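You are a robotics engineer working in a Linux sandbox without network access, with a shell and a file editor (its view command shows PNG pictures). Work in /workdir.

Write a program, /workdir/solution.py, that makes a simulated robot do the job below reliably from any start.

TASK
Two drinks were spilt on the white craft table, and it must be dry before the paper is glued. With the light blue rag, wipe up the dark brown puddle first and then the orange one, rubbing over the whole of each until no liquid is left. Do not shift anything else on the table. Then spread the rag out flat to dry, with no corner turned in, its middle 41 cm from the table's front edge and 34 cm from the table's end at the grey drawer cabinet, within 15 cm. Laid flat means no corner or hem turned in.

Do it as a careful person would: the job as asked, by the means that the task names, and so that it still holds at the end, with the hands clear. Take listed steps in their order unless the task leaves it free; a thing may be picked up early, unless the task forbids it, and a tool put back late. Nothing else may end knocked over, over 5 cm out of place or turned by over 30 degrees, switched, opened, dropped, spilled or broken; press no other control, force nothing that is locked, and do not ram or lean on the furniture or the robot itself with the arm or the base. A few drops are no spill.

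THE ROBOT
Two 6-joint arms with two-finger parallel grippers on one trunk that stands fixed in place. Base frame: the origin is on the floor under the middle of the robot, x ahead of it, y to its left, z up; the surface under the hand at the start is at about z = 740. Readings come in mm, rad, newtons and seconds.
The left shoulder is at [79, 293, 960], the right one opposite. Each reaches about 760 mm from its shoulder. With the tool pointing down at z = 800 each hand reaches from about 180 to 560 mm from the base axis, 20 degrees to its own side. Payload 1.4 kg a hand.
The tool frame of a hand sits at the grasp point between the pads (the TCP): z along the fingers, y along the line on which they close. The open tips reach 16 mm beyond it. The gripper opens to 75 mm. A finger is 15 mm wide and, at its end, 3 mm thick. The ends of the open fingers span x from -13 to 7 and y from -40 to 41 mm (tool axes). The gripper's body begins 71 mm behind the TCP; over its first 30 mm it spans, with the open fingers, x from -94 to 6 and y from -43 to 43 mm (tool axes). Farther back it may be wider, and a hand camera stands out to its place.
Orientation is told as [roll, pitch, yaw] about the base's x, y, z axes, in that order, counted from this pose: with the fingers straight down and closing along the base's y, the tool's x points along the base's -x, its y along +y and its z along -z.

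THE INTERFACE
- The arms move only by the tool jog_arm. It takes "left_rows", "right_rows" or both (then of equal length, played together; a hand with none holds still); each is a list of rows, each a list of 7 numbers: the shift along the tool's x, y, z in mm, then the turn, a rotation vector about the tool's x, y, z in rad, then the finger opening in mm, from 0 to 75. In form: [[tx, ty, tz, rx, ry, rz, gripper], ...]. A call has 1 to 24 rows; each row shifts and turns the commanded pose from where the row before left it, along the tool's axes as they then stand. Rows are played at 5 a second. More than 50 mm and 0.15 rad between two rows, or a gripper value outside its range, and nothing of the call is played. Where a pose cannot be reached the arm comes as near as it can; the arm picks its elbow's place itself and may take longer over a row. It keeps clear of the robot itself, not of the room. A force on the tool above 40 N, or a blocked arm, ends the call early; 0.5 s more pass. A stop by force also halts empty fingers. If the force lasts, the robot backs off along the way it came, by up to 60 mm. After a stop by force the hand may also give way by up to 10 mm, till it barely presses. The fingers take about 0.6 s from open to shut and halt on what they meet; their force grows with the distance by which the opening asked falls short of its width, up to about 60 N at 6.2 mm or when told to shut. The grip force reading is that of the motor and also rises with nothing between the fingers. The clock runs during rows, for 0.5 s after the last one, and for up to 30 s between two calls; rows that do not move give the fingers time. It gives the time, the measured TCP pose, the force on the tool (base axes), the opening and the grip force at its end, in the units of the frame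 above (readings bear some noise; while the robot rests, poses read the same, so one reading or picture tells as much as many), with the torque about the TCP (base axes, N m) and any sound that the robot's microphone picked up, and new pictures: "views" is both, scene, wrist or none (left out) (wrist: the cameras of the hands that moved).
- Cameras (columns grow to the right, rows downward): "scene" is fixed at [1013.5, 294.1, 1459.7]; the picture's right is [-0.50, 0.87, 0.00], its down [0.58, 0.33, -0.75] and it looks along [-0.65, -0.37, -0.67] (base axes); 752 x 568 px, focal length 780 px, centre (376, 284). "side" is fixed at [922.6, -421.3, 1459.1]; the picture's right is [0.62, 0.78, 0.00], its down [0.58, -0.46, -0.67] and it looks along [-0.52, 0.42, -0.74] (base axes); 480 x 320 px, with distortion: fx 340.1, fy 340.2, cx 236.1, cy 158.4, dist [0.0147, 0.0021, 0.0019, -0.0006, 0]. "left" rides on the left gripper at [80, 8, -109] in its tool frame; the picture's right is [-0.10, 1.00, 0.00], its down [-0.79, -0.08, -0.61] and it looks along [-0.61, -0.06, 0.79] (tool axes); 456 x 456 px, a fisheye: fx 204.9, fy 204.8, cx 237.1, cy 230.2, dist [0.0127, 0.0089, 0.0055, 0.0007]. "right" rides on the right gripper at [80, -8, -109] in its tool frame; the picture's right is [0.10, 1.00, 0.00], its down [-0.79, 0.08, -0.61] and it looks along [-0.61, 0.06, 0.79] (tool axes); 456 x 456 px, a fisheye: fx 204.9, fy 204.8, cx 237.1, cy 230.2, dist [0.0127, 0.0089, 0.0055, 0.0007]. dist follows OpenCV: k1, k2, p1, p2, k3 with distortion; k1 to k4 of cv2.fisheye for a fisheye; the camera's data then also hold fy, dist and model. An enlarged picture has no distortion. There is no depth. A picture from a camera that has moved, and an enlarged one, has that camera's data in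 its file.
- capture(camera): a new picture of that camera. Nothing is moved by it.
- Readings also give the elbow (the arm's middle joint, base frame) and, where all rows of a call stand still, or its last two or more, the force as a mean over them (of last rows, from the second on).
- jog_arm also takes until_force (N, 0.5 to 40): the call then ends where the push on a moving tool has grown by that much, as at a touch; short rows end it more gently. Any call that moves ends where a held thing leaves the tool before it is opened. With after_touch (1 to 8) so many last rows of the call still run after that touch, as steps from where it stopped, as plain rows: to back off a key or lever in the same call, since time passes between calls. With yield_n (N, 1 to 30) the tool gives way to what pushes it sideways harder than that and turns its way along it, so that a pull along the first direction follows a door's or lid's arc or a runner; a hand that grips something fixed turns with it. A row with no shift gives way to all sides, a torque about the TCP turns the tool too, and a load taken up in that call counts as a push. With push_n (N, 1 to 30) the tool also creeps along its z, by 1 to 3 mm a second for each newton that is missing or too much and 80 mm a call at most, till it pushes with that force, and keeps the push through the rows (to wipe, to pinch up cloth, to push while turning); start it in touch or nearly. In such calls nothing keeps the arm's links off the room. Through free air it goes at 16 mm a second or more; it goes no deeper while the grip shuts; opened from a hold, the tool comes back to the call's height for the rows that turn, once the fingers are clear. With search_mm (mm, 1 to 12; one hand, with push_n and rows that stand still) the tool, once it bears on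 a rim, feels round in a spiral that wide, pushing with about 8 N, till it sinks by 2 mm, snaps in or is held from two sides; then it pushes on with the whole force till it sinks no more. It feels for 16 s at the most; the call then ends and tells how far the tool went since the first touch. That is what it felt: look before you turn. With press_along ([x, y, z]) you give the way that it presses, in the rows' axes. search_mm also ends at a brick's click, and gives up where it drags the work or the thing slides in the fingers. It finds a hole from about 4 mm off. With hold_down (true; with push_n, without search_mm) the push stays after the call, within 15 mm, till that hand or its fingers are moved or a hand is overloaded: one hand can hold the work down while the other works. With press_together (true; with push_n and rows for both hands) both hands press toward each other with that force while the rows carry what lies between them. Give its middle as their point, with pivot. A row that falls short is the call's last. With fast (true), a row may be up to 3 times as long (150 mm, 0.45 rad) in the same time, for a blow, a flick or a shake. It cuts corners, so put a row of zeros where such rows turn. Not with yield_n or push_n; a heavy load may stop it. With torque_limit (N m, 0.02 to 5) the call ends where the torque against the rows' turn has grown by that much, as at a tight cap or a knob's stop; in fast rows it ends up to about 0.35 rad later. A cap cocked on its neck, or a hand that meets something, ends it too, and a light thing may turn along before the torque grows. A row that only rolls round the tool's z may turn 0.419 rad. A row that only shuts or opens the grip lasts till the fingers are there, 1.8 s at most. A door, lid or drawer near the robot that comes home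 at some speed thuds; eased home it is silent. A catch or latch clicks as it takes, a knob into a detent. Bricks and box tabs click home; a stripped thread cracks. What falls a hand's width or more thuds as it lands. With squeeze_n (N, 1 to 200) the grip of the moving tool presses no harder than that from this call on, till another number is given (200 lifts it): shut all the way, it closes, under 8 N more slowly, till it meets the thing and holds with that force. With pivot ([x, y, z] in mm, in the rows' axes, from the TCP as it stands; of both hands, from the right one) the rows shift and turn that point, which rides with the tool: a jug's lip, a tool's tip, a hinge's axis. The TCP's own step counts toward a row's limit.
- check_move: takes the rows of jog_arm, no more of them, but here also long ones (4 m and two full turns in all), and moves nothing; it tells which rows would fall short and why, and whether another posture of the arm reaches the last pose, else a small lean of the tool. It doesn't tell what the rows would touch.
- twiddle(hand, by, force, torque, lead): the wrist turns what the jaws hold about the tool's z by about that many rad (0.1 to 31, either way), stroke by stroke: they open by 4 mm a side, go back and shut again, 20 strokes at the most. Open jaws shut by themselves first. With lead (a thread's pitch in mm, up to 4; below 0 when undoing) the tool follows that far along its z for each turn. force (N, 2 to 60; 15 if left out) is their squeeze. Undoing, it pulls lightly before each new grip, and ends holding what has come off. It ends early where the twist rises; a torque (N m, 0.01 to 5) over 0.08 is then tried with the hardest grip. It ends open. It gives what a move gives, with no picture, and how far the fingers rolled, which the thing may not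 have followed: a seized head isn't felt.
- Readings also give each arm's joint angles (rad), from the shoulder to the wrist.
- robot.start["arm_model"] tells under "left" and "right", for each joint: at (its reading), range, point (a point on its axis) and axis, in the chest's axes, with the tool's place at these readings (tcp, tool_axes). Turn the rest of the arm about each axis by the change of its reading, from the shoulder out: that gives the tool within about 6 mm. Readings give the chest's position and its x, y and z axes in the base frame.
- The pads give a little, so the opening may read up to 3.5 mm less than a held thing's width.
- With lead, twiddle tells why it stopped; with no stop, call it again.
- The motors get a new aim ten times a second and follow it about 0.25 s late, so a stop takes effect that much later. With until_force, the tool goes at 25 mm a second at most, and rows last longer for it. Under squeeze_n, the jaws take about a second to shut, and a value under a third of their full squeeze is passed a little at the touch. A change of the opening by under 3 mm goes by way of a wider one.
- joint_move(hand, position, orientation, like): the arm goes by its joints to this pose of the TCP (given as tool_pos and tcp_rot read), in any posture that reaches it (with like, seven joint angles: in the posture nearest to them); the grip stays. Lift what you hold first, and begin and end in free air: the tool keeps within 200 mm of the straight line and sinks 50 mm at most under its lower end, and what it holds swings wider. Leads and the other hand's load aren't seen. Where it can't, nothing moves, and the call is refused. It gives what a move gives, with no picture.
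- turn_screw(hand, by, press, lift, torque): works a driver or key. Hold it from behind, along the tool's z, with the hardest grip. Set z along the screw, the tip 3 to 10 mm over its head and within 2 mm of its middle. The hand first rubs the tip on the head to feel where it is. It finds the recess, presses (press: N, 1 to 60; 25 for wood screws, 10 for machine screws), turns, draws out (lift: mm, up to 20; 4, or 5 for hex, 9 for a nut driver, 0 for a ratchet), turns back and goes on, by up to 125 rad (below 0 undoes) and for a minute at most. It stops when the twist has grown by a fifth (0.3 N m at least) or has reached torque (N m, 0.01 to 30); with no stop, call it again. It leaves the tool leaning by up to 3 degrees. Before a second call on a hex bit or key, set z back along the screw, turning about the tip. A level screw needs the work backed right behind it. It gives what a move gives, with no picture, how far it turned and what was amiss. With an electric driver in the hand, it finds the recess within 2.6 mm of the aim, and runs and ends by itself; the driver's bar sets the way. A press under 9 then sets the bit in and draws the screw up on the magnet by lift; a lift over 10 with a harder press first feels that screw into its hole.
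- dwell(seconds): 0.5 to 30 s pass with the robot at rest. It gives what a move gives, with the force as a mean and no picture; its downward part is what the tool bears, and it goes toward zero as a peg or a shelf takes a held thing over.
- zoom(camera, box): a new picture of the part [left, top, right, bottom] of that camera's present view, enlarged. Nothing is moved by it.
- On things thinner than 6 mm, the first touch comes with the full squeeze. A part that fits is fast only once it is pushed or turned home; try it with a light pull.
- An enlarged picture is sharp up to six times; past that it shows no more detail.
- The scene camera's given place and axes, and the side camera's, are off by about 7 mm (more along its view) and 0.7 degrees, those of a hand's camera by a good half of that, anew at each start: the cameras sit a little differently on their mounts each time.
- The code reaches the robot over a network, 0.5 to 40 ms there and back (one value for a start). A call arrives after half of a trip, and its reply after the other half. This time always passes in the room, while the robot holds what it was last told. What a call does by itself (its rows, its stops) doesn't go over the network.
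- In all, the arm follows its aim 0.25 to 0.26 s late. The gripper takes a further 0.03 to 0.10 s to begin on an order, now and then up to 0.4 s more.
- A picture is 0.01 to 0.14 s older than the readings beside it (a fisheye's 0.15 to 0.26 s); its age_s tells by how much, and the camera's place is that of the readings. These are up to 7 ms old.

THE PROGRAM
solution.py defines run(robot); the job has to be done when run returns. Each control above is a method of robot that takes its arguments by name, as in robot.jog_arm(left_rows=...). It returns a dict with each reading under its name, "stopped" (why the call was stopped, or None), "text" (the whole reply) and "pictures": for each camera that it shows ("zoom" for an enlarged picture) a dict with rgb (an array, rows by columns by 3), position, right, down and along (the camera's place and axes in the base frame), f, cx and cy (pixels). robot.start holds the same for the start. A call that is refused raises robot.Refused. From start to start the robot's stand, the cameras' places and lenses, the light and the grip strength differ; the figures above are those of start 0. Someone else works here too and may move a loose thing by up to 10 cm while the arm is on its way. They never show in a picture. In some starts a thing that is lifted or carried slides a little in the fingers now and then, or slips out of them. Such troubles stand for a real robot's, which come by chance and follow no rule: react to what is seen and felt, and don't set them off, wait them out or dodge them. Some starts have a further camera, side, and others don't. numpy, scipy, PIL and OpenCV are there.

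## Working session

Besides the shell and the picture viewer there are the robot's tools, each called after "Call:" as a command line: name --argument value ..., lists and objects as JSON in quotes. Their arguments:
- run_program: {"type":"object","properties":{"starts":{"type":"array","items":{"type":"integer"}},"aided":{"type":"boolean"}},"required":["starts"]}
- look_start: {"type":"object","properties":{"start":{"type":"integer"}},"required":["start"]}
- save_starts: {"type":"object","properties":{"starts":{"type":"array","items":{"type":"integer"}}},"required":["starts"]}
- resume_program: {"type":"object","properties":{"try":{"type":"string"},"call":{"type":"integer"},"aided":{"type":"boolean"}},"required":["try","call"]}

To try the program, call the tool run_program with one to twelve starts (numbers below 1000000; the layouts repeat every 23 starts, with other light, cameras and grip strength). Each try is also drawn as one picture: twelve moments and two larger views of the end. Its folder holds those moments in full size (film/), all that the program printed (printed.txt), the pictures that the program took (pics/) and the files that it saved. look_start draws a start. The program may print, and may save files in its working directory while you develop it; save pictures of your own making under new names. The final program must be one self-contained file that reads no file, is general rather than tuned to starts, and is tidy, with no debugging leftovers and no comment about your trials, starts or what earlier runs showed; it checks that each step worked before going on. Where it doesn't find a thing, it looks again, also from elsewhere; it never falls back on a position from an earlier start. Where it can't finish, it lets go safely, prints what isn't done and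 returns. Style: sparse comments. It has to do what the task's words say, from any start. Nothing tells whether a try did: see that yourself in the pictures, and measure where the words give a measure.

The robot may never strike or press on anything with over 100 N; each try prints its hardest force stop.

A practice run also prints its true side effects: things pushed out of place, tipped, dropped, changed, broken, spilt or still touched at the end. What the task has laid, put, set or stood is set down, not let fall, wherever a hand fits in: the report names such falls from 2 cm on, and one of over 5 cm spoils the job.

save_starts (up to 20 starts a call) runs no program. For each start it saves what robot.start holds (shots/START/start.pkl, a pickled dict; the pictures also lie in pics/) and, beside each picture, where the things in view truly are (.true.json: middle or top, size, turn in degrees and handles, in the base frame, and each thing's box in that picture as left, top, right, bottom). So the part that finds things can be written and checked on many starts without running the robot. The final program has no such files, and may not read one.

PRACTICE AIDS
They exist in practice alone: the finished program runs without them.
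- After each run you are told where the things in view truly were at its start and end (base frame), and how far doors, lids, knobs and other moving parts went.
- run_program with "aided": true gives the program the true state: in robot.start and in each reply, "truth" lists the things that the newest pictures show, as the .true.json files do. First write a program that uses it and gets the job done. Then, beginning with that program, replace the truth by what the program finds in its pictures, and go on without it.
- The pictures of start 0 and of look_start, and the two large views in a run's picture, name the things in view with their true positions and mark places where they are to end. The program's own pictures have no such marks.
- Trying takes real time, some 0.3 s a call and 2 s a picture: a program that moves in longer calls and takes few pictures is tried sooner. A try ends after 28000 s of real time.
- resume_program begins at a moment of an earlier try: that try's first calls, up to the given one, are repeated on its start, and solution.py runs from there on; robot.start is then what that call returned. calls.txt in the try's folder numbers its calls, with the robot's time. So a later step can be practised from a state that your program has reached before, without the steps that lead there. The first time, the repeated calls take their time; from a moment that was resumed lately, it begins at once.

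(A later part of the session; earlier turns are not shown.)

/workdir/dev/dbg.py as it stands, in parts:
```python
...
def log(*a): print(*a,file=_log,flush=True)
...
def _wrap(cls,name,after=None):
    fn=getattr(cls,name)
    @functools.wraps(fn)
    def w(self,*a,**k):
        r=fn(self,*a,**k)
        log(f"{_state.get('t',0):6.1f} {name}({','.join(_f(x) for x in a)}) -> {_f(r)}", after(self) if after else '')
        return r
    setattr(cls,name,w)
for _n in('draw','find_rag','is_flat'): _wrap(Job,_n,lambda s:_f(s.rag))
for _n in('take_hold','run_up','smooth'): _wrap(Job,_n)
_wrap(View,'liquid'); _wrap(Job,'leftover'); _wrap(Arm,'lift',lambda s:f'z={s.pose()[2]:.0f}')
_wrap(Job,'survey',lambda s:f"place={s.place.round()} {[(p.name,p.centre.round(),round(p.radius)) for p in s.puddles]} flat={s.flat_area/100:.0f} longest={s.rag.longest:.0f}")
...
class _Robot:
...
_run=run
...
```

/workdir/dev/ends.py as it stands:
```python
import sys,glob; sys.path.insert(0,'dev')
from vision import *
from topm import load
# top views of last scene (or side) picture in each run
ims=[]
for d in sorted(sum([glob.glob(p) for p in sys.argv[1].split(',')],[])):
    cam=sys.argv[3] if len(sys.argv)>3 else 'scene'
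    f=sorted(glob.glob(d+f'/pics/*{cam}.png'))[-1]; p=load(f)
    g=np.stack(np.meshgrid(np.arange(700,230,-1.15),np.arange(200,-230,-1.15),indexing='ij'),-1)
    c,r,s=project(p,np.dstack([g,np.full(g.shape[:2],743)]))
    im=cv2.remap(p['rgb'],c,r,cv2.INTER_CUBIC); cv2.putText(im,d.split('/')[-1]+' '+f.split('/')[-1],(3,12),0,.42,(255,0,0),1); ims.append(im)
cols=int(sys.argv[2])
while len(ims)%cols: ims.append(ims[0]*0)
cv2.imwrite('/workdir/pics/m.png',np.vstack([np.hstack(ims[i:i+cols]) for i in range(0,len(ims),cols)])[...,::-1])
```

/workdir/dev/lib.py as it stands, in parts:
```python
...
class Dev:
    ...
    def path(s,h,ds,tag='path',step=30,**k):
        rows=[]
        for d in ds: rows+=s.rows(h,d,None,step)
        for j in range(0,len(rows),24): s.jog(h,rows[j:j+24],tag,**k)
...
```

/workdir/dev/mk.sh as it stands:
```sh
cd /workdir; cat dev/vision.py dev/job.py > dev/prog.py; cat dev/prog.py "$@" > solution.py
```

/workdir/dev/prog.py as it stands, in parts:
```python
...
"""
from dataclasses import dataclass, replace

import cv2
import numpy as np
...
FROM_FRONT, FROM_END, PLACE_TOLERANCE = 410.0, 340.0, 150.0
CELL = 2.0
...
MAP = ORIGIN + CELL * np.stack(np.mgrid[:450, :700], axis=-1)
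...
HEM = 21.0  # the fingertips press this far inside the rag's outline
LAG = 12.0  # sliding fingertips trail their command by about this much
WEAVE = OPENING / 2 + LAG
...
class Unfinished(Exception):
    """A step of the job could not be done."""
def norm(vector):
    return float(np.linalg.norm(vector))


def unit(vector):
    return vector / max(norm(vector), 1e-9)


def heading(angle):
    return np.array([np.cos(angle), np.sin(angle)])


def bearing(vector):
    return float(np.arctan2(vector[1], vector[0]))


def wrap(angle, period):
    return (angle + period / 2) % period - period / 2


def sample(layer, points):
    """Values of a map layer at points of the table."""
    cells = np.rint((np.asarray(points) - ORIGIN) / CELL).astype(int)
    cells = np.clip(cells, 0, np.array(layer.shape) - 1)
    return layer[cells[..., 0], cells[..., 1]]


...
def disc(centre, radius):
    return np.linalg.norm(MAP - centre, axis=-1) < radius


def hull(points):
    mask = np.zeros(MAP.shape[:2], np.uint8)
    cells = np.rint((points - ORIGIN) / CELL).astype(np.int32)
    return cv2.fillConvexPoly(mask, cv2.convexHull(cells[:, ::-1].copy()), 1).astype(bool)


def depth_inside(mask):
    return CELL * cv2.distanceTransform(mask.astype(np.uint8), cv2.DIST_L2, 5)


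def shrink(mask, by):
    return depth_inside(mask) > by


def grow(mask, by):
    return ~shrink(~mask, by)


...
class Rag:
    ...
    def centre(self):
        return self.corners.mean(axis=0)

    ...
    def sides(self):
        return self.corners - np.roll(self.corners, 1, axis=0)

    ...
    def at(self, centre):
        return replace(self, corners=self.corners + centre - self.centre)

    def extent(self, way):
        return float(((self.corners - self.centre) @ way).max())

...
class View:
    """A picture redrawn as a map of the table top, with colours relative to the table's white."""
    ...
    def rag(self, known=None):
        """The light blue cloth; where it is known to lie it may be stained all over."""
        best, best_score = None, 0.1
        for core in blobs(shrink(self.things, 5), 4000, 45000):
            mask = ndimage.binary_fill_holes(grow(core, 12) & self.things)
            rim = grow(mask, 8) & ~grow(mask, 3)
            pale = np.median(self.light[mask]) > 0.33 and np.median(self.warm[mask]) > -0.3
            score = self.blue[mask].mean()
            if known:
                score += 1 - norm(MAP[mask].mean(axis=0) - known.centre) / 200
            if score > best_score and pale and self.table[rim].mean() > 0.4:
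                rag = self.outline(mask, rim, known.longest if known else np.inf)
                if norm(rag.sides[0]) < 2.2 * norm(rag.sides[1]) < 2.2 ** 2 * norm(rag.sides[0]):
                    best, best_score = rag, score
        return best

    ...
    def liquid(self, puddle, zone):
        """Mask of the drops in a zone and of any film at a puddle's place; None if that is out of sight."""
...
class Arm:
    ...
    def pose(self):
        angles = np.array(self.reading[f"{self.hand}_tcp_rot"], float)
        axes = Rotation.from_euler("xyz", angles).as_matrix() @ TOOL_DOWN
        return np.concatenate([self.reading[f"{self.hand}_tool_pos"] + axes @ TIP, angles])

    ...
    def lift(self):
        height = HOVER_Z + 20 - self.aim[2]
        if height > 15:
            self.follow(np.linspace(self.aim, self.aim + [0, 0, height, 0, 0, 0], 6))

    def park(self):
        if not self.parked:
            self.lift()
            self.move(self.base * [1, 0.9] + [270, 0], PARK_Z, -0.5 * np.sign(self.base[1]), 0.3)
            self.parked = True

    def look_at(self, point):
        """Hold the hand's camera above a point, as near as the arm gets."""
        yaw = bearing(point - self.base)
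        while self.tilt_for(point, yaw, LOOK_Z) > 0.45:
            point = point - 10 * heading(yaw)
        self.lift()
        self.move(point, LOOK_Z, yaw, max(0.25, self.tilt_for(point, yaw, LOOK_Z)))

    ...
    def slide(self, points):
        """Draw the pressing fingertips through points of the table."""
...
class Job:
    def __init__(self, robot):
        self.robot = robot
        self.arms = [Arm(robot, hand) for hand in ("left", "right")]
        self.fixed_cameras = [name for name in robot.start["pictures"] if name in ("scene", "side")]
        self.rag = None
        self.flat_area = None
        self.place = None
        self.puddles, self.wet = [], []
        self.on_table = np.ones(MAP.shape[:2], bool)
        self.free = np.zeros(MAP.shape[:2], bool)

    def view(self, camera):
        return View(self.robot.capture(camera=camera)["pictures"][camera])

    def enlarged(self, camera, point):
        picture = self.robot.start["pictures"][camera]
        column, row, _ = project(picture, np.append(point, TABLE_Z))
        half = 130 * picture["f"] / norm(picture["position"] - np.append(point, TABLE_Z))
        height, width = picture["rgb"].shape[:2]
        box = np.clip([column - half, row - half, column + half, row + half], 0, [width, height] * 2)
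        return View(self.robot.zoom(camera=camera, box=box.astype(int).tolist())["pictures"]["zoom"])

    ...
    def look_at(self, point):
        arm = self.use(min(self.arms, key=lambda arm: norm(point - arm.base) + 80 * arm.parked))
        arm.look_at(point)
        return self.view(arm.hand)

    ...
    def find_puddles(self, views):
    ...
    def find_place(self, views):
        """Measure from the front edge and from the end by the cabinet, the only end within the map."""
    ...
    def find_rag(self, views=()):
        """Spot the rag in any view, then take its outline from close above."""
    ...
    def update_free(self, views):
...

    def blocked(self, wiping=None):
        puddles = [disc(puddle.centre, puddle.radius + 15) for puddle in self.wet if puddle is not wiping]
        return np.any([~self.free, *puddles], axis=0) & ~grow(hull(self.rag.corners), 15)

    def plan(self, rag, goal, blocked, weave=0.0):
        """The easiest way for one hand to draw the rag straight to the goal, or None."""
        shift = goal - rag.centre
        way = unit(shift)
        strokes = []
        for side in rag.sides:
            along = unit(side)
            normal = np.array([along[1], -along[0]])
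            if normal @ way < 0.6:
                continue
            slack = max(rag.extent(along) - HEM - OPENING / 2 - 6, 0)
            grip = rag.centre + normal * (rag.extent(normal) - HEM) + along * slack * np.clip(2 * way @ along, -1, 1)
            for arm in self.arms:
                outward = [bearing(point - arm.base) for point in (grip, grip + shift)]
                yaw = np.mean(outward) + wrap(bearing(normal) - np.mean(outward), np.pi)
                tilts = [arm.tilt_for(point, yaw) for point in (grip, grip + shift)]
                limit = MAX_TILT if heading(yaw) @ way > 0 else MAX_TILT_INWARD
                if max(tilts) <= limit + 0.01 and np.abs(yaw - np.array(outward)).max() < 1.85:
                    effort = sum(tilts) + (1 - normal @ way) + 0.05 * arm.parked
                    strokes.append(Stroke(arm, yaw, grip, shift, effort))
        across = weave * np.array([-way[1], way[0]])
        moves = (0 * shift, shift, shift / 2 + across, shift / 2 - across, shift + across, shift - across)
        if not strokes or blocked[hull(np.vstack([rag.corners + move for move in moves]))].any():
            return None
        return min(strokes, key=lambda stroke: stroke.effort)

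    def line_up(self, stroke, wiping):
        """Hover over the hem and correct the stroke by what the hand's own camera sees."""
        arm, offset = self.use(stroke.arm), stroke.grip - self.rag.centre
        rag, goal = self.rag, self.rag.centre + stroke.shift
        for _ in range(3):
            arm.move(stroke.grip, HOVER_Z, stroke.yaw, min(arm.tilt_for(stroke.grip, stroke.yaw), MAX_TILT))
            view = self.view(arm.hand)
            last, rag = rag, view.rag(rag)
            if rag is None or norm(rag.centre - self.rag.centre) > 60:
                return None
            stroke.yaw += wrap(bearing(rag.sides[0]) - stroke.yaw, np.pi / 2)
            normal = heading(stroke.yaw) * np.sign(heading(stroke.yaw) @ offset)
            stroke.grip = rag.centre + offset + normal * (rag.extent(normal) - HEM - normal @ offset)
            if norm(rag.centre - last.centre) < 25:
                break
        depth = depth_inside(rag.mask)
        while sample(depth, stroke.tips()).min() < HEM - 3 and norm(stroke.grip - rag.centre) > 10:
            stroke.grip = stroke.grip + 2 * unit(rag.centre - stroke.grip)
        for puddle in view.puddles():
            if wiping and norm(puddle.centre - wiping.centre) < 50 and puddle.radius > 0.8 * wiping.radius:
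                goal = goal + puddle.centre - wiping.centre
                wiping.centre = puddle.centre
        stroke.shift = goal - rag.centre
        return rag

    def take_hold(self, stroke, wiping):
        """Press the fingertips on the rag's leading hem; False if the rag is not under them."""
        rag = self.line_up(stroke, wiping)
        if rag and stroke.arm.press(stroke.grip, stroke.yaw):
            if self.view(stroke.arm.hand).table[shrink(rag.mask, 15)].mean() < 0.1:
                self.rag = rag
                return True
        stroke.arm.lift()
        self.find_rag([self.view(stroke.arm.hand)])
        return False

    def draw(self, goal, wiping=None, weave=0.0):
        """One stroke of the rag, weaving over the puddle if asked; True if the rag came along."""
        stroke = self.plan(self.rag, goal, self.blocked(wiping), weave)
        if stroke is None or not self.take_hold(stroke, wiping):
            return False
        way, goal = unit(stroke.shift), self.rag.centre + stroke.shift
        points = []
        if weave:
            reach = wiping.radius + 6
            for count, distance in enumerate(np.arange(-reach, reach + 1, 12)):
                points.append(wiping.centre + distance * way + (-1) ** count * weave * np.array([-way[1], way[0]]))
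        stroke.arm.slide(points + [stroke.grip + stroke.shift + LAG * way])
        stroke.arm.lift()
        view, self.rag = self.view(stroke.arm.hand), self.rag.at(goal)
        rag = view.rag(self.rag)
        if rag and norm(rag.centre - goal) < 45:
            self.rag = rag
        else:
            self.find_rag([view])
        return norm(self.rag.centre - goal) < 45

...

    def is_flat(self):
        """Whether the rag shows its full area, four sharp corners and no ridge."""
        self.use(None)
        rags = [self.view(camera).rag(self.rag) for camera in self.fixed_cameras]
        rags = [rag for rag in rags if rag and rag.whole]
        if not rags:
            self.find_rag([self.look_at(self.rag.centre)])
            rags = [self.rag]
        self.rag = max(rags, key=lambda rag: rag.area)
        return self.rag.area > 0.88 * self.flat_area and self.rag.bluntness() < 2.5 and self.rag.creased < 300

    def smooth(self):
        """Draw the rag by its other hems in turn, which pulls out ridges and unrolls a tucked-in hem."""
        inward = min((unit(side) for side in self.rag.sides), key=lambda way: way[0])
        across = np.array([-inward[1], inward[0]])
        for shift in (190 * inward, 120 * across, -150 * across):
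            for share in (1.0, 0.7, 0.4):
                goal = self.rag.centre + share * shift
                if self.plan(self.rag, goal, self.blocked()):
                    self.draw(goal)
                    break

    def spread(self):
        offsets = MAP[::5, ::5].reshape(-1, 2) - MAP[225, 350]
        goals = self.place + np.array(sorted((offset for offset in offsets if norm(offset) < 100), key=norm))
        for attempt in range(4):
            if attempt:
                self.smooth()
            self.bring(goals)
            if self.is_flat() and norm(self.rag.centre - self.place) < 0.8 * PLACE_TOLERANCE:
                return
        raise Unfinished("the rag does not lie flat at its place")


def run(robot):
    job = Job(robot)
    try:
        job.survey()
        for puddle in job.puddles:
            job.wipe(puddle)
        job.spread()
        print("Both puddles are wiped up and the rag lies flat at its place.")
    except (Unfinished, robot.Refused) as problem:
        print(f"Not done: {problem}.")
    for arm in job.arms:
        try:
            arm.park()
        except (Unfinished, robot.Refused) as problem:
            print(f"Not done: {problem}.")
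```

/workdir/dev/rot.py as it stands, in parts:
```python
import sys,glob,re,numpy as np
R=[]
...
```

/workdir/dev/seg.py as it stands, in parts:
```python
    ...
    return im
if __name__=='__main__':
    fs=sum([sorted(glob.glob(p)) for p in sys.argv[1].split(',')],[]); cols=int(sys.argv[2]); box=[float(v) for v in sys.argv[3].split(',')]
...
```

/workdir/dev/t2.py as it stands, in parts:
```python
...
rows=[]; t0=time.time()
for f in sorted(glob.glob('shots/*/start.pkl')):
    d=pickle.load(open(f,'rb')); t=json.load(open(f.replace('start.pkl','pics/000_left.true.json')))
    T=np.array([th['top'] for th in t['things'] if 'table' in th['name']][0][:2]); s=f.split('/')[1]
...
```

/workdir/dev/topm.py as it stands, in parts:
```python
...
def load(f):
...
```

View /workdir/pics/m.png

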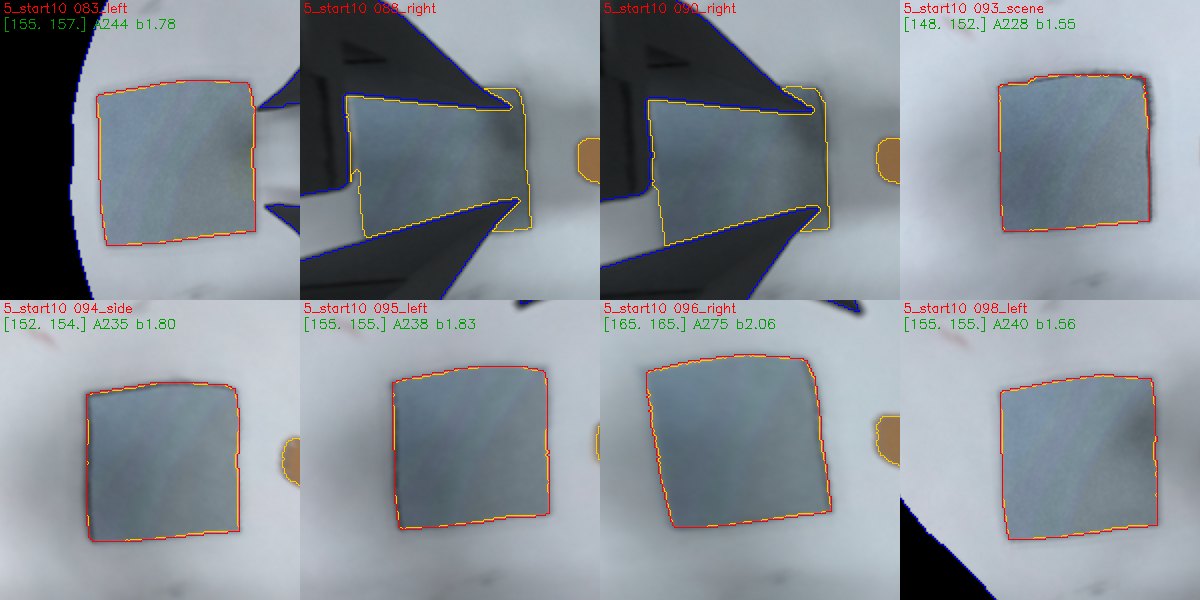

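```bash
cd /workdir && python - <<'E'
p='dev/vision.py'; s=open(p).read()
s=s.replace("self.table[rim].mean() > 0.4:","self.table[rim].mean() > (0.15 if known else 0.4):")
s=s.replace("return CELL * cv2.distanceTransform(mask.astype(np.uint8), cv2.DIST_L2, 5)","return CELL * np.minimum(cv2.distanceTransform(mask.astype(np.uint8), cv2.DIST_L2, 5), 1000)")
open(p,'w').write(s)
p='dev/job.py'; s=open(p).read()
s=s.replace("+ 80 * arm.parked))","+ 250 * arm.parked))")
old=s[s.index("    def blocked("):s.index("    def plan(")]
new='''    def blocked(self):
        """Where the rag may not go: off the free table, or into a puddle whose turn has not come."""
        puddles = [disc(puddle.centre, puddle.radius + 15) for puddle in self.wet[1:]]
        return np.any([~self.free, *puddles], axis=0) & ~grow(hull(self.rag.corners), 15)

'''
s=s.replace(old,new)
s=s.replace("def line_up(self, stroke, wiping):","def line_up(self, stroke):").replace("def take_hold(self, stroke, wiping):","def take_hold(self, stroke):").replace("self.line_up(stroke, wiping)","self.line_up(stroke)")
s=s.replace('''        for puddle in view.puddles():
            if wiping and norm(puddle.centre - wiping.centre) < 50 and puddle.radius > 0.8 * wiping.radius:
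                goal = goal + puddle.centre - wiping.centre
                wiping.centre = puddle.centre
''','''        for puddle, seen in product(self.wet[:1], view.puddles()):
            if norm(seen.centre - puddle.centre) < 50 and seen.radius > 0.8 * puddle.radius:
                goal = goal + seen.centre - puddle.centre
                puddle.centre = seen.centre
''')
old=s[s.index("    def draw("):s.index("    def is_flat(")]
new='''    def draw(self, goal, weave=0.0):
        """One stroke of the rag, weaving over the puddle if asked; True if the rag came along."""
        stroke = self.plan(self.rag, goal, self.blocked(), weave)
        if stroke is None or not self.take_hold(stroke):
            return False
        way, goal = unit(stroke.shift), self.rag.centre + stroke.shift
        points = []
        if weave:
            puddle = self.wet[0]
            for count, distance in enumerate(np.arange(-puddle.radius - 6, puddle.radius + 7, 12)):
                points.append(puddle.centre + distance * way + (-1) ** count * weave * square_to(way))
        stroke.arm.slide(points + [stroke.grip + stroke.shift + LAG * way])
        stroke.arm.lift()
        view, self.rag = self.view(stroke.arm.hand), self.rag.at(goal)
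        rag = view.rag(self.rag)
        if rag and norm(rag.centre - goal) < 45:
            self.rag = rag
        else:
            self.find_rag([view])
        return norm(self.rag.centre - goal) < 45

    def route(self, goals):
        """The next stop on the way to the first goal that one stroke, or else two, can reach."""
        blocked, start = self.blocked(), self.rag.centre
        for goal in goals:
            if self.plan(self.rag, goal, blocked):
                return goal, True
        stops = MAP[::15, ::15][shrink(~blocked, 70)[::15, ::15]]
        stops = [stop for stop in stops if norm(stop - start) > 40 and self.plan(self.rag, stop, blocked)]
        for goal in goals:
            for stop in sorted(stops, key=lambda stop: norm(stop - start) + norm(goal - stop)):
                if norm(goal - stop) > 40 and self.plan(self.rag.at(stop), goal, blocked):
                    return stop, False
        raise Unfinished("there is no free way for the rag")

    def wiping_stroke(self, puddle, start, blocked):
        """Cost and end of a stroke from the start over the puddle that can also be drawn back, or None."""
        way = unit(puddle.centre - start)
        for overshoot in (40, 25, 10):
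            end = puddle.centre + way * (puddle.radius + overshoot + HEM - self.rag.extent(way))
            there = self.plan(self.rag.at(start), end, blocked, WEAVE)
            back = there and self.plan(self.rag.at(end), start, blocked)
            if back:
                return there.effort + back.effort - overshoot / 125, end
        return None

    def draw_beside(self, puddle):
        """Get the rag ready for a stroke over the puddle, clear of it; returns where that stroke ends."""
        for attempt in range(10):
            blocked, here, options = self.blocked(), self.rag.centre, []
            for turn in np.arange(16) * np.pi / 8:
                way = heading(bearing(self.rag.sides[0]) + turn)
                start = puddle.centre + way * (puddle.radius + self.rag.extent(way) + 35)
                stroke = self.wiping_stroke(puddle, start, blocked)
                if stroke:
                    options.append((stroke[0] + norm(start - here) / 500, start))
            options.sort(key=lambda option: option[0])
            gap = norm(puddle.centre - here) - puddle.radius - self.rag.extent(unit(puddle.centre - here))
            stroke = 10 < gap < 100 and self.wiping_stroke(puddle, here, blocked)
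            if stroke and (not options or stroke[0] < options[0][0] + 0.3 * (attempt + 1)):
                return stroke[1]
            self.draw(self.route([start for _, start in options if norm(start - here) > 15])[0])
        raise Unfinished("the rag does not follow the fingers")

    def rub(self, puddle, weave):
        for _ in range(4):
            if self.draw(self.draw_beside(puddle), weave):
                return
        raise Unfinished("the rag does not follow the fingers")

    def leftover(self, puddle):
        """A point where liquid may be left on or around a puddle's place; None if all is seen to be dry."""
        self.draw_beside(puddle)
        views = [self.look_at(puddle.centre)] + [self.view(camera) for camera in self.fixed_cameras]
        self.update_free(views)
        zone = disc(puddle.centre, puddle.radius + 90) & ~grow(self.blocked(), 20)
        zone |= disc(puddle.centre, puddle.radius + 20)
        masks = [view.liquid(puddle, zone) for view in views + [self.enlarged("scene", puddle.centre)]]
        masks = [mask for mask in masks if mask is not None]
        if not masks:
            return puddle.centre
        points = MAP[max(masks, key=area_of)]
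        if len(points) < 3:
            return None
        return points[np.linalg.norm(points - points.mean(axis=0), axis=1).argmin()]

    def wipe(self):
        """Take up the next puddle in a straight stroke, then rub over its whole place until nothing is left."""
        puddle = self.wet[0]
        self.rub(puddle, 0.0)
        for _ in range(5):
            self.rub(puddle, WEAVE)
            left = self.leftover(puddle)
            if left is None:
                self.wet.remove(puddle)
                return
            puddle.centre = left
        raise Unfinished("some liquid is left")

    def draw_to_place(self):
        """Draw the rag as near to its drying place as the hands reach."""
        offsets = 10.0 * np.mgrid[-9:10, -9:10].reshape(2, -1).T
        goals = [self.place + offset for offset in sorted(offsets, key=norm) if norm(offset) < 100]
        for _ in range(8):
            stop, last = self.route(goals)
            if last and (norm(stop - self.rag.centre) < 25 or self.draw(stop)):
                return
            if not last:
                self.draw(stop)
        raise Unfinished("the rag does not follow the fingers")

'''
s=s.replace(old,new)
old=s[s.index("    def smooth("):]
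new='''    def smooth(self):
        """Draw the rag by its other hems in turn, which pulls out ridges and unrolls a tucked-in hem."""
        inward = min((unit(side) for side in self.rag.sides), key=lambda way: way[0])
        for shift in (190 * inward, 120 * square_to(inward), -150 * square_to(inward)):
            for share in (1.0, 0.7, 0.4):
                goal = self.rag.centre + share * shift
                if self.plan(self.rag, goal, self.blocked()):
                    self.draw(goal)
                    break

    def spread(self):
        for attempt in range(4):
            if attempt:
                self.smooth()
            self.draw_to_place()
            if self.is_flat() and norm(self.rag.centre - self.place) < 0.8 * PLACE_TOLERANCE:
                return
        raise Unfinished("it does not lie flat at its place")


def run(robot):
    job = Job(robot)
    steps = [("find the rag, the puddles and the drying place", job.survey),
             ("wipe up the brown puddle", job.wipe),
             ("wipe up the orange puddle", job.wipe),
             ("spread the rag out", job.spread)]
    try:
        while steps:
            steps[0][1]()
            steps.pop(0)
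        print("Both puddles are wiped up and the rag lies flat at its place.")
    except (Unfinished, robot.Refused) as problem:
        print(f"Not done: {'; '.join(name for name, _ in steps)} ({problem}).")
    for arm in job.arms:
        try:
            arm.park()
        except (Unfinished, robot.Refused) as problem:
            print(f"The {arm.hand} hand is not parked ({problem}).")
'''
s=s.replace(old,new)
s=s.replace("across = weave * np.array([-way[1], way[0]])","across = weave * square_to(way)").replace("normal = np.array([along[1], -along[0]])","normal = -square_to(along)")
open(p,'w').write(s)
p='dev/vision.py'; s=open(p).read()
s=s.replace('''def wrap(''','''def square_to(way):
    return np.array([-way[1], way[0]])


def wrap(''').replace("from dataclasses import dataclass, replace\n","from dataclasses import dataclass, replace\nfrom itertools import product\n")
open(p,'w').write(s)
p='dev/dbg.py'; s=open(p).read()
s=s.replace("'run_up',","'draw_beside',").replace("_wrap(View,'liquid'); ","").replace("_wrap(Arm,'lift',lambda s:f'z={s.pose()[2]:.0f}')","")
open(p,'w').write(s)
E
sh dev/mk.sh dev/dbg.py
cat > dev/t4.py <<'E'
# kinematic planner test: displaced/rotated rag, noisy strokes
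import sys; sys.path.insert(0,'dev')
from prog import *
import pickle, glob, json, time
from multiprocessing import Pool
cv2.setNumThreads(1)
class R: pass
def rot(rag,a):
    c=rag.centre; M=np.array([[np.cos(a),np.sin(a)],[-np.sin(a),np.cos(a)]]); return replace(rag,corners=(rag.corners-c)@M+c)
class J(Job):
    def draw(s,goal,weave=0.):
        st=s.plan(s.rag,goal,s.blocked(),weave); s.n+=1
        if st is None: s.log.append('noplan'); return False
        for a in s.arms: a.parked=a is not st.arm
        s.log.append(f"{st.arm.hand[0]}{'w' if weave else ''}{(goal).round().astype(int).tolist()}")
        s.rag=rot(s.rag.at(goal+s.rng.normal(0,12,2)),np.radians(s.rng.normal(0,18))); return norm(s.rag.centre-goal)<45
    def leftover(s,p): s.draw_beside(p); return None
    def is_flat(s): return True
def one(s):
    f=f'shots/{s}/start.pkl'; d=pickle.load(open(f,'rb')); t=json.load(open(f.replace('start.pkl','pics/000_left.true.json')))
    T=np.array([th['top'] for th in t['things'] if 'table' in th['name']][0][:2])
    views=[View(d['pictures'][c]) for c in ('scene','side','left','right')]; out=[]
    r=R(); r.start=d; j=J(r); j.rng=np.random.default_rng(s); j.find_puddles(views); j.find_place(views)
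    r0=[x for x in (v.rag() for v in views) if x and x.whole and sample(j.on_table,x.centre)][0]; j.rag=r0; j.update_free(views)
    for k in range(int(sys.argv[1])):
        while True:
            o=j.rng.uniform(-100,100,2)*(k>0)
            if norm(o)<100 and o[1]<25 and not(o[0]>65 and o[1]>-60) and norm(o+[-47,246]-[-214,60])>140: break
        j.rag=rot(r0.at(T+[-47,246]+o),j.rng.uniform(-.5,.5)*(k>0)); j.wet=list(j.puddles); j.n=0; j.log=[]; t0=time.process_time()
        try: j.wipe(); j.wipe(); j.spread(); res='ok'
        except Unfinished as x: res=str(x)
        out.append((s,T.tolist(),o.round().tolist(),res,j.n,round(norm(j.rag.centre-T)),round(time.process_time()-t0,1),' '.join(j.log),j.rag.centre.round()))
    return out
if __name__=='__main__':
    O=sum(Pool(2).map(one,[int(x) for x in sys.argv[2].split(',')]),[])
    print(len(O),'fail',sum(o[3]!='ok' for o in O),'strokes',np.percentile([o[4] for o in O],[0,50,90,100]),'dist',np.percentile([o[5] for o in O if o[3]=='ok'],[50,90,100]),'cpu',np.percentile([o[6] for o in O],[50,100]))
    for o in O:
        if o[3]!='ok' or o[4]>18: print(o)
    print(O[0])
E
time python dev/t4.py 15 0,1,2,3,4,5,6,7,8,9 2>&1 | cut -c1-420
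```

```text
150 fail 0 strokes [10. 12. 14. 19.] dist [40. 64. 94.] cpu [0.7 1.2]
(1, [535.0, 20.0], [-1.0, -64.0], 'ok', 19, 30, 1.2, 'l[319, 78] l[396, 216] l[306, 232] l[373, 224] l[397, 214] lw[325, 83] l[384, 220] l[297, 231] l[364, 227] l[455, 12] r[355, -103] r[297, -228] r[373, -242] rw[360, -99] r[328, -239] r[318, -236] r[453, -211] r[417, -232] r[535, -15]', array([537., -10.]))
(3, [585.0, -30.0], [-23.0, 2.0], 'ok', 19, 81, 1.1, 'l[489, 145] l[376, 39] l[456, 144] l[482, 152] lw[371, 32] l[299, 158] l[324, 168] l[386, 173] l[458, 142] l[300, -48] r[401, -157] r[294, -249] rw[403, -146] r[298, -50] r[358, -15] r[400, -10] r[286, -63] r[285, -31] r[551, -62]', array([542., -98.]))
(0, [585.0, -30.0], [0.0, -0.0], 'ok', 11, 40, 0.7, 'l[358, 173] l[369, 9] l[374, 173] lw[369, 7] l[429, 160] l[302, -26] r[400, -152] r[342, -289] rw[403, -162] r[322, -277] r[544, -54]', array([551., -52.]))
real	1m17.158s
user	2m6.886s
sys	0m1.345s
```

```bash
cd /workdir && cat > dev/var.py <<'E'

_survey=Job.survey
def _sv(s):
    _survey(s)
    h=int(abs(s.robot.start['left_tool_pos'][0])*10); old=s.rag
    d=np.array([(-70,-60),(0,-100),(55,-80),(-100,0),(45,5),(-50,0)][h//2%6],float)
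    log('DISPLACE',d, s.fixed_cameras); s.draw(old.centre+d); s.look_at(old.centre); s.rag=old; log('---- belief reset')
Job.survey=_sv
def run(robot):
    r=_Robot(robot)
    if int(abs(r.start['left_tool_pos'][0])*10)%2:
        r.start=dict(r.start); r.start['pictures']={k:v for k,v in r.start['pictures'].items() if k!='side'}
    _run(r)
E
sh dev/mk.sh dev/dbg.py dev/var.py
```

```text
(no output)
```

Call:
run_program --starts '[6,18,19,20,21,22,100,101,102,103,104,105]' --aided true

```text
start 6: the program ran to its end; ended at 126 s after 93 calls; force stops 0; side effects: none; picture: runs/016_start6/film.png
truly, at the start (base frame, mm): blue rag middle [539.0, 216.0, 743.0]; left of the table top [585.0, -30.0, 740.0], turned -90.0 degrees
truly, at the end (base frame, mm): blue rag middle [339.0, -3.0, 743.0]; left of the table top [585.0, -30.0, 740.0], turned -90.0 degrees; decoupage glue lid middle [533.0, -552.0, 832.0], turned -110.0 degrees; decoupage glue jar middle [533.0, -552.0, 788.0], turned -110.0 degrees
Not done: wipe up the brown puddle; wipe up the orange puddle; spread the rag out (there is no free way for the rag).

start 18: the program ran to its end; ended at 186 s after 141 calls; force stops 0; side effects: none; picture: runs/016_start18/film.png
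truly, at the start (base frame, mm): blue rag middle [489.0, 216.0, 743.0]; left of the table top [535.0, -30.0, 740.0], turned -90.0 degrees; pine shelf block middle [662.0, 225.0, 749.0], turned -94.0 degrees; decoupage glue lid middle [483.0, -552.0, 832.0], turned -110.0 degrees; decoupage glue jar middle [483.0, -552.0, 788.0], turned -110.0 degrees; long gingham paper middle [639.0, -432.0, 745.0]
truly, at the end (base frame, mm): blue rag middle [537.0, -28.0, 743.0]; left of the table top [535.0, -30.0, 740.0], turned -90.0 degrees; decoupage glue lid middle [483.0, -552.0, 832.0], turned -110.0 degrees; decoupage glue jar middle [483.0, -552.0, 788.0], turned -110.0 degrees; pine shelf block middle [662.0, 225.0, 749.0], turned -94.0 degrees; long gingham paper middle [639.0, -432.0, 745.0]
truly, parts that move: brayer roller turns from 0 (shut) to 360 (open) degrees: -0.3 at the start, -0.3 to -0.3 on the way, -0.3 at the end
Both puddles are wiped up and the rag lies flat at its place.

start 19: the program ran to its end; ended at 179 s after 143 calls; force stops 0; side effects: none; picture: runs/016_start19/film.png
truly, at the start (base frame, mm): blue rag middle [489.0, 216.0, 743.0]; left of the table top [535.0, -30.0, 740.0], turned -90.0 degrees; pine shelf block middle [662.0, 225.0, 749.0], turned -94.0 degrees; decoupage glue lid middle [483.0, -552.0, 832.0], turned -110.0 degrees; long gingham paper middle [639.0, -432.0, 745.0]; decoupage glue jar middle [483.0, -552.0, 788.0], turned -110.0 degrees
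truly, at the end (base frame, mm): blue rag middle [546.0, -44.0, 743.0]; left of the table top [535.0, -30.0, 740.0], turned -90.0 degrees; decoupage glue lid middle [483.0, -552.0, 832.0], turned -110.0 degrees; decoupage glue jar middle [483.0, -552.0, 788.0], turned -110.0 degrees; pine shelf block middle [662.0, 225.0, 749.0], turned -94.0 degrees; long gingham paper middle [639.0, -432.0, 745.0]
truly, parts that move: brayer roller turns from 0 (shut) to 360 (open) degrees: -0.3 at the start, -0.3 to -0.3 on the way, -0.3 at the end
Both puddles are wiped up and the rag lies flat at its place.

start 20: the program ran to its end; ended at 192 s after 153 calls; force stops 0; side effects: none; picture: runs/016_start20/film.png
truly, at the start (base frame, mm): blue rag middle [489.0, 216.0, 743.0]; left of the table top [535.0, -30.0, 740.0], turned -90.0 degrees; pine shelf block middle [662.0, 225.0, 749.0], turned -94.0 degrees
truly, at the end (base frame, mm): blue rag middle [523.0, -54.0, 743.0]; left of the table top [535.0, -30.0, 740.0], turned -90.0 degrees; decoupage glue lid middle [483.0, -552.0, 832.0], turned -110.0 degrees; decoupage glue jar middle [483.0, -552.0, 788.0], turned -110.0 degrees; pine shelf block middle [662.0, 225.0, 749.0], turned -94.0 degrees; long gingham paper middle [639.0, -432.0, 745.0]
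truly, parts that move: brayer roller turns from 0 (shut) to 360 (open) degrees: -0.3 at the start, -0.3 to -0.3 on the way, -0.3 at the end
Both puddles are wiped up and the rag lies flat at its place.

start 21: the program ran to its end; ended at 174 s after 131 calls; force stops 0; side effects: none; picture: runs/016_start21/film.png
truly, at the start (base frame, mm): blue rag middle [489.0, 216.0, 743.0]; left of the table top [535.0, -30.0, 740.0], turned -90.0 degrees; pine shelf block middle [662.0, 225.0, 749.0], turned -94.0 degrees
truly, at the end (base frame, mm): blue rag middle [550.0, -42.0, 743.0]; left of the table top [535.0, -30.0, 740.0], turned -90.0 degrees; decoupage glue lid middle [483.0, -552.0, 832.0], turned -110.0 degrees; decoupage glue jar middle [483.0, -552.0, 788.0], turned -110.0 degrees; pine shelf block middle [662.0, 225.0, 749.0], turned -94.0 degrees; long gingham paper middle [639.0, -431.0, 745.0]
truly, parts that move: brayer roller turns from 0 (shut) to 360 (open) degrees: -0.3 at the start, -0.3 to -0.3 on the way, -0.3 at the end
Both puddles are wiped up and the rag lies flat at its place.

start 22: the program ran to its end; ended at 211 s after 165 calls; force stops 0; side effects: none; picture: runs/016_start22/film.png
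truly, at the start (base frame, mm): blue rag middle [489.0, 216.0, 743.0]; left of the table top [535.0, -30.0, 740.0], turned -90.0 degrees; pine shelf block middle [662.0, 225.0, 749.0], turned -94.0 degrees; decoupage glue lid middle [483.0, -552.0, 832.0], turned -110.0 degrees; long gingham paper middle [639.0, -432.0, 745.0]; decoupage glue jar middle [483.0, -552.0, 788.0], turned -110.0 degrees; wide foam brush middle [763.0, 130.0, 746.0], turned 5.0 degrees
truly, at the end (base frame, mm): blue rag middle [547.0, -49.0, 743.0]; left of the table top [535.0, -30.0, 740.0], turned -90.0 degrees; decoupage glue lid middle [483.0, -552.0, 832.0], turned -110.0 degrees; decoupage glue jar middle [483.0, -552.0, 788.0], turned -110.0 degrees; pine shelf block middle [662.0, 225.0, 749.0], turned -94.0 degrees; long gingham paper middle [639.0, -432.0, 745.0]
truly, parts that move: brayer roller turns from 0 (shut) to 360 (open) degrees: -0.3 at the start, -0.3 to -0.3 on the way, -0.3 at the end
Both puddles are wiped up and the rag lies flat at its place.

start 100: the program ran to its end; ended at 185 s after 142 calls; force stops 0; side effects: none; picture: runs/016_start100/film.png
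truly, at the start (base frame, mm): blue rag middle [489.0, 216.0, 743.0]; left of the table top [535.0, -30.0, 740.0], turned -90.0 degrees; pine shelf block middle [662.0, 225.0, 749.0], turned -94.0 degrees
truly, at the end (base frame, mm): blue rag middle [552.0, -47.0, 743.0]; left of the table top [535.0, -30.0, 740.0], turned -90.0 degrees; decoupage glue lid middle [483.0, -552.0, 832.0], turned -110.0 degrees; decoupage glue jar middle [483.0, -552.0, 788.0], turned -110.0 degrees; pine shelf block middle [662.0, 225.0, 749.0], turned -94.0 degrees; long gingham paper middle [639.0, -432.0, 745.0]
truly, parts that move: brayer roller turns from 0 (shut) to 360 (open) degrees: -0.3 at the start, -0.3 to -0.3 on the way, -0.3 at the end
Both puddles are wiped up and the rag lies flat at its place.

start 101: the program ran to its end; ended at 207 s after 163 calls; force stops 0; side effects: none; picture: runs/016_start101/film.png
truly, at the start (base frame, mm): blue rag middle [539.0, 216.0, 743.0]; left of the table top [585.0, -30.0, 740.0], turned -90.0 degrees; decoupage glue lid middle [533.0, -552.0, 832.0], turned -110.0 degrees
truly, at the end (base frame, mm): blue rag middle [556.0, -56.0, 743.0]; left of the table top [585.0, -30.0, 740.0], turned -90.0 degrees; decoupage glue lid middle [533.0, -552.0, 832.0], turned -110.0 degrees; decoupage glue jar middle [533.0, -552.0, 788.0], turned -110.0 degrees
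truly, parts that move: brayer roller turns from 0 (shut) to 360 (open) degrees: -0.3 at the start, -0.3 to -0.3 on the way, -0.3 at the end
Both puddles are wiped up and the rag lies flat at its place.

start 102: the program ran to its end; ended at 176 s after 138 calls; force stops 0; side effects: none; picture: runs/016_start102/film.png
truly, at the start (base frame, mm): blue rag middle [489.0, 266.0, 743.0]; left of the table top [535.0, 20.0, 740.0], turned -90.0 degrees; decoupage glue lid middle [483.0, -502.0, 832.0], turned -110.0 degrees
truly, at the end (base frame, mm): blue rag middle [496.0, -26.0, 743.0]; left of the table top [535.0, 20.0, 740.0], turned -90.0 degrees; decoupage glue lid middle [483.0, -502.0, 832.0], turned -110.0 degrees; decoupage glue jar middle [483.0, -502.0, 788.0], turned -110.0 degrees; long gingham paper middle [639.0, -381.0, 745.0]; pine shelf block middle [662.0, 275.0, 749.0], turned -94.0 degrees
truly, parts that move: brayer roller turns from 0 (shut) to 360 (open) degrees: -0.3 at the start, -0.3 to -0.3 on the way, -0.3 at the end
Both puddles are wiped up and the rag lies flat at its place.

start 103: the program ran to its end; ended at 180 s after 142 calls; force stops 0; side effects: none; picture: runs/016_start103/film.png
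truly, at the start (base frame, mm): blue rag middle [489.0, 216.0, 743.0]; left of the table top [535.0, -30.0, 740.0], turned -90.0 degrees; pine shelf block middle [662.0, 225.0, 749.0], turned -94.0 degrees
truly, at the end (base frame, mm): blue rag middle [526.0, -61.0, 743.0]; left of the table top [535.0, -30.0, 740.0], turned -90.0 degrees; decoupage glue lid middle [483.0, -552.0, 832.0], turned -110.0 degrees; decoupage glue jar middle [483.0, -552.0, 788.0], turned -110.0 degrees; pine shelf block middle [662.0, 225.0, 749.0], turned -94.0 degrees; long gingham paper middle [639.0, -432.0, 745.0]
truly, parts that move: brayer roller turns from 0 (shut) to 360 (open) degrees: -0.3 at the start, -0.3 to -0.3 on the way, -0.3 at the end
Both puddles are wiped up and the rag lies flat at its place.

start 104: the program ran to its end; ended at 210 s after 156 calls; force stops 0; side effects: none; picture: runs/016_start104/film.png
truly, at the start (base frame, mm): blue rag middle [489.0, 216.0, 743.0]; left of the table top [535.0, -30.0, 740.0], turned -90.0 degrees; pine shelf block middle [662.0, 225.0, 749.0], turned -94.0 degrees
truly, at the end (base frame, mm): blue rag middle [530.0, -12.0, 743.0]; left of the table top [535.0, -30.0, 740.0], turned -90.0 degrees; decoupage glue lid middle [483.0, -552.0, 832.0], turned -110.0 degrees; decoupage glue jar middle [483.0, -552.0, 788.0], turned -110.0 degrees; pine shelf block middle [662.0, 225.0, 749.0], turned -94.0 degrees; long gingham paper middle [639.0, -431.0, 745.0]
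truly, parts that move: brayer roller turns from 0 (shut) to 360 (open) degrees: -0.3 at the start, -0.3 to -0.3 on the way, -0.3 at the end
Both puddles are wiped up and the rag lies flat at its place.

start 105: the program ran to its end; ended at 215 s after 174 calls; force stops 0; side effects: none; picture: runs/016_start105/film.png
truly, at the start (base frame, mm): blue rag middle [489.0, 216.0, 743.0]; left of the table top [535.0, -30.0, 740.0], turned -90.0 degrees; pine shelf block middle [662.0, 225.0, 749.0], turned -94.0 degrees
truly, at the end (base frame, mm): blue rag middle [543.0, -74.0, 743.0]; left of the table top [535.0, -30.0, 740.0], turned -90.0 degrees; decoupage glue lid middle [483.0, -552.0, 832.0], turned -110.0 degrees; decoupage glue jar middle [483.0, -552.0, 788.0], turned -110.0 degrees; pine shelf block middle [662.0, 225.0, 749.0], turned -94.0 degrees; long gingham paper middle [639.0, -432.0, 745.0]
truly, parts that move: brayer roller turns from 0 (shut) to 360 (open) degrees: -0.3 at the start, -0.3 to -0.3 on the way, -0.3 at the end
Both puddles are wiped up and the rag lies flat at its place.
```

```bash
cd /workdir; grep -v "slide" runs/016_start6/log.txt | cut -c1-150 | tail -32; python dev/rot.py 'runs/016*' | cut -c1-170
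```

```text
---- belief reset
          true [487.0, 219.0, 743.0] top 746.0 sides [147. 147. 148. 147.] z [746. 743. 743. 744.]
  26.6 take_hold(left yaw=0.01 grip=[425. 204.] shift=[-129.  -46.] e=0.02) -> True 
          true [355.0, 170.0, 743.0] top 746.0 sides [147. 147. 148. 147.] z [746. 743. 743. 743.]
  30.6 draw([359, 171]) -> True Rag c=[347. 166.] s=[154. 151.] a=-1 A=222 b=2.26 cr=2960 
  30.6 draw_beside(brown) -> [353, -3] 
          true [355.0, 170.0, 743.0] top 746.0 sides [146. 147. 148. 148.] z [746. 743. 743. 743.]
  39.5 take_hold(left yaw=-1.61 grip=[355. 114.] shift=[  -1. -174.] e=0.00) -> True 
          true [322.0, 13.0, 743.0] top 745.0 sides [141. 146. 147. 146.] z [745. 743. 743. 743.]
  44.1 draw([353, -3],0) -> True Rag c=[319.  20.] s=[159. 163.] a=27 A=255 b=3.57 cr=0 
          true [322.0, 13.0, 743.0] top 745.0 sides [141. 146. 146. 146.] z [745. 743. 743. 743.]
  51.4 take_hold(left yaw=-1.05 grip=[298.  70.] shift=[-31. 137.] e=0.02) -> True 
          true [281.0, 132.0, 743.0] top 745.0 sides [143. 148. 144. 147.] z [745. 743. 743. 743.]
  55.5 draw([283, 152]) -> True Rag c=[271. 129.] s=[161. 154.] a=7 A=221 b=4.87 cr=2584 
          true [281.0, 132.0, 743.0] top 745.0 sides [143. 148. 144. 147.] z [745. 744. 743. 743.]
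  63.9 take_hold(left yaw=0.13 grip=[324. 153.] shift=[61. 39.] e=0.10) -> True 
          true [338.0, 170.0, 743.0] top 745.0 sides [146. 147. 146. 145.] z [745. 743. 743. 743.]
  67.2 draw([334, 169]) -> True Rag c=[330. 167.] s=[162. 160.] a=7 A=260 b=1.78 cr=564 W
  67.2 draw_beside(brown) -> [354, 0] 
          true [338.0, 170.0, 743.0] top 745.0 sides [146. 147. 146. 146.] z [745. 743. 743. 743.]
  76.1 take_hold(left yaw=-1.47 grip=[343. 116.] shift=[  19. -173.] e=0.00) -> True 
          true [298.0, 0.0, 743.0] top 746.0 sides [139. 145. 146. 145.] z [745. 743. 743. 744.]
  91.7 find_rag([view]) -> None Rag c=[290.   6.] s=[156. 149.] a=-44 A=231 b=2.28 cr=0 W
  91.7 draw([354, 0],44) -> False Rag c=[290.   6.] s=[156. 149.] a=-44 A=231 b=2.28 cr=0 W
  97.7 take_hold(left yaw=-0.72 grip=[264.  54.] shift=[ -7. 170.] e=0.28) -> True 
          true [288.0, 162.0, 743.0] top 752.0 sides [140. 144. 145. 146.] z [745. 743. 743. 743.]
 102.2 draw([282, 173]) -> True Rag c=[279. 156.] s=[155. 151.] a=38 A=220 b=3.70 cr=3280 
 102.2 draw_beside(brown) -> [356, 8] 
          true [288.0, 162.0, 743.0] top 752.0 sides [140. 144. 145. 146.] z [745. 743. 743. 744.]
 109.6 take_hold(left yaw=-0.95 grip=[312. 115.] shift=[  74. -156.] e=0.04) -> True 
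          true [339.0, -3.0, 743.0] top 746.0 sides [140. 147. 147. 147.] z [745. 743. 743. 745.]
 121.2 draw([356, 8],44) -> True Rag c=[337.   2.] s=[162. 161.] a=-43 A=259 b=1.78 cr=52 
016_start100 l-3:+0 l-28:-1 l+1:+2 lw-3:-16 l+7:+3 l+11:-1 r+5:+19 r-5:+2 rw-1:+8 r-10:+1 r+31:+3
016_start101 l+6:-0 l+0:+4 l-2:-13 lw+16:+7 l-4:-11 l+14:+2 r+26:-3 r-1:+29 r-29:-8 rw+3:-4 r+2:+14 r-23:-5 r-41:-0
016_start102 l+9:-0 l-6:+2 l-0:+0 lw-1:-5 l+1:-0 l+13:-0 r-1:-2 r-7:-3 rw+6:+4 r+2:-8 r-22:+4
016_start103 l+5:-3 l+23:+1 l+6:+6 lw-5:-7 l+0:+4 l+3:-3 r-5:-6 r-6:-2 rw+11:+4 r-2:-8 r-20:+4
016_start104 l-2:+1 l+24:-0 l+13:+11 lw-17:-42 l+9:+5 l+7:-5 r+34:+5 r-15:-4 rw+4:+16 r-10:-16 r-39:-0 l+40:-0
016_start105 l-2:+0 l+15:-1 l-7:+4 l-7:-17 l+21:-1 lw+3:+9 l-11:-21 l+15:-1 l+26:+2 r+14:-4 r-6:-1 rw+9:+8 r+3:-5 r-24:+5
016_start18 l+11:+2 l-9:-26 l+10:+3 lw-4:-9 l-0:+3 l+11:-5 r+25:-6 r-15:-3 rw+3:+11 r+8:-0 r-17:-5
016_start19 l+9:-1 l-12:+2 l-4:-5 lw+4:-3 l-3:-9 l+17:+1 r+25:-4 r-2:+22 r-26:-3 rw-4:-1 r-3:+1 r-11:+1
016_start20 l-3:-1 l-24:+4 l-3:-6 lw+5:+3 l-5:-7 l+23:-0 r+3:-5 r-6:+4 rw-4:+1 l-5:-14 r-0:-5 r+5:-5
016_start21 l+14:+0 l-10:+1 l-5:-0 lw-3:-0 l-3:-0 l+11:+2 r-1:+14 r-2:-1 rw-8:-1 r-2:+1 r-24:-7
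016_start22 l+41:-2 l-21:+1 l+2:-1 l+1:+3 lw-6:-8 l+4:+3 l+8:-31 r+21:-8 r-7:-4 rw+2:+18 r+8:-8 r-8:+4
016_start6 l-7:-1 l+19:-2 l+2:+29 l-17:-23 l+25:-0 lw+0:+40 l+44:-11 lw-10:+11
rms 9.686083828138434 >20: 0.06521739130434782
```

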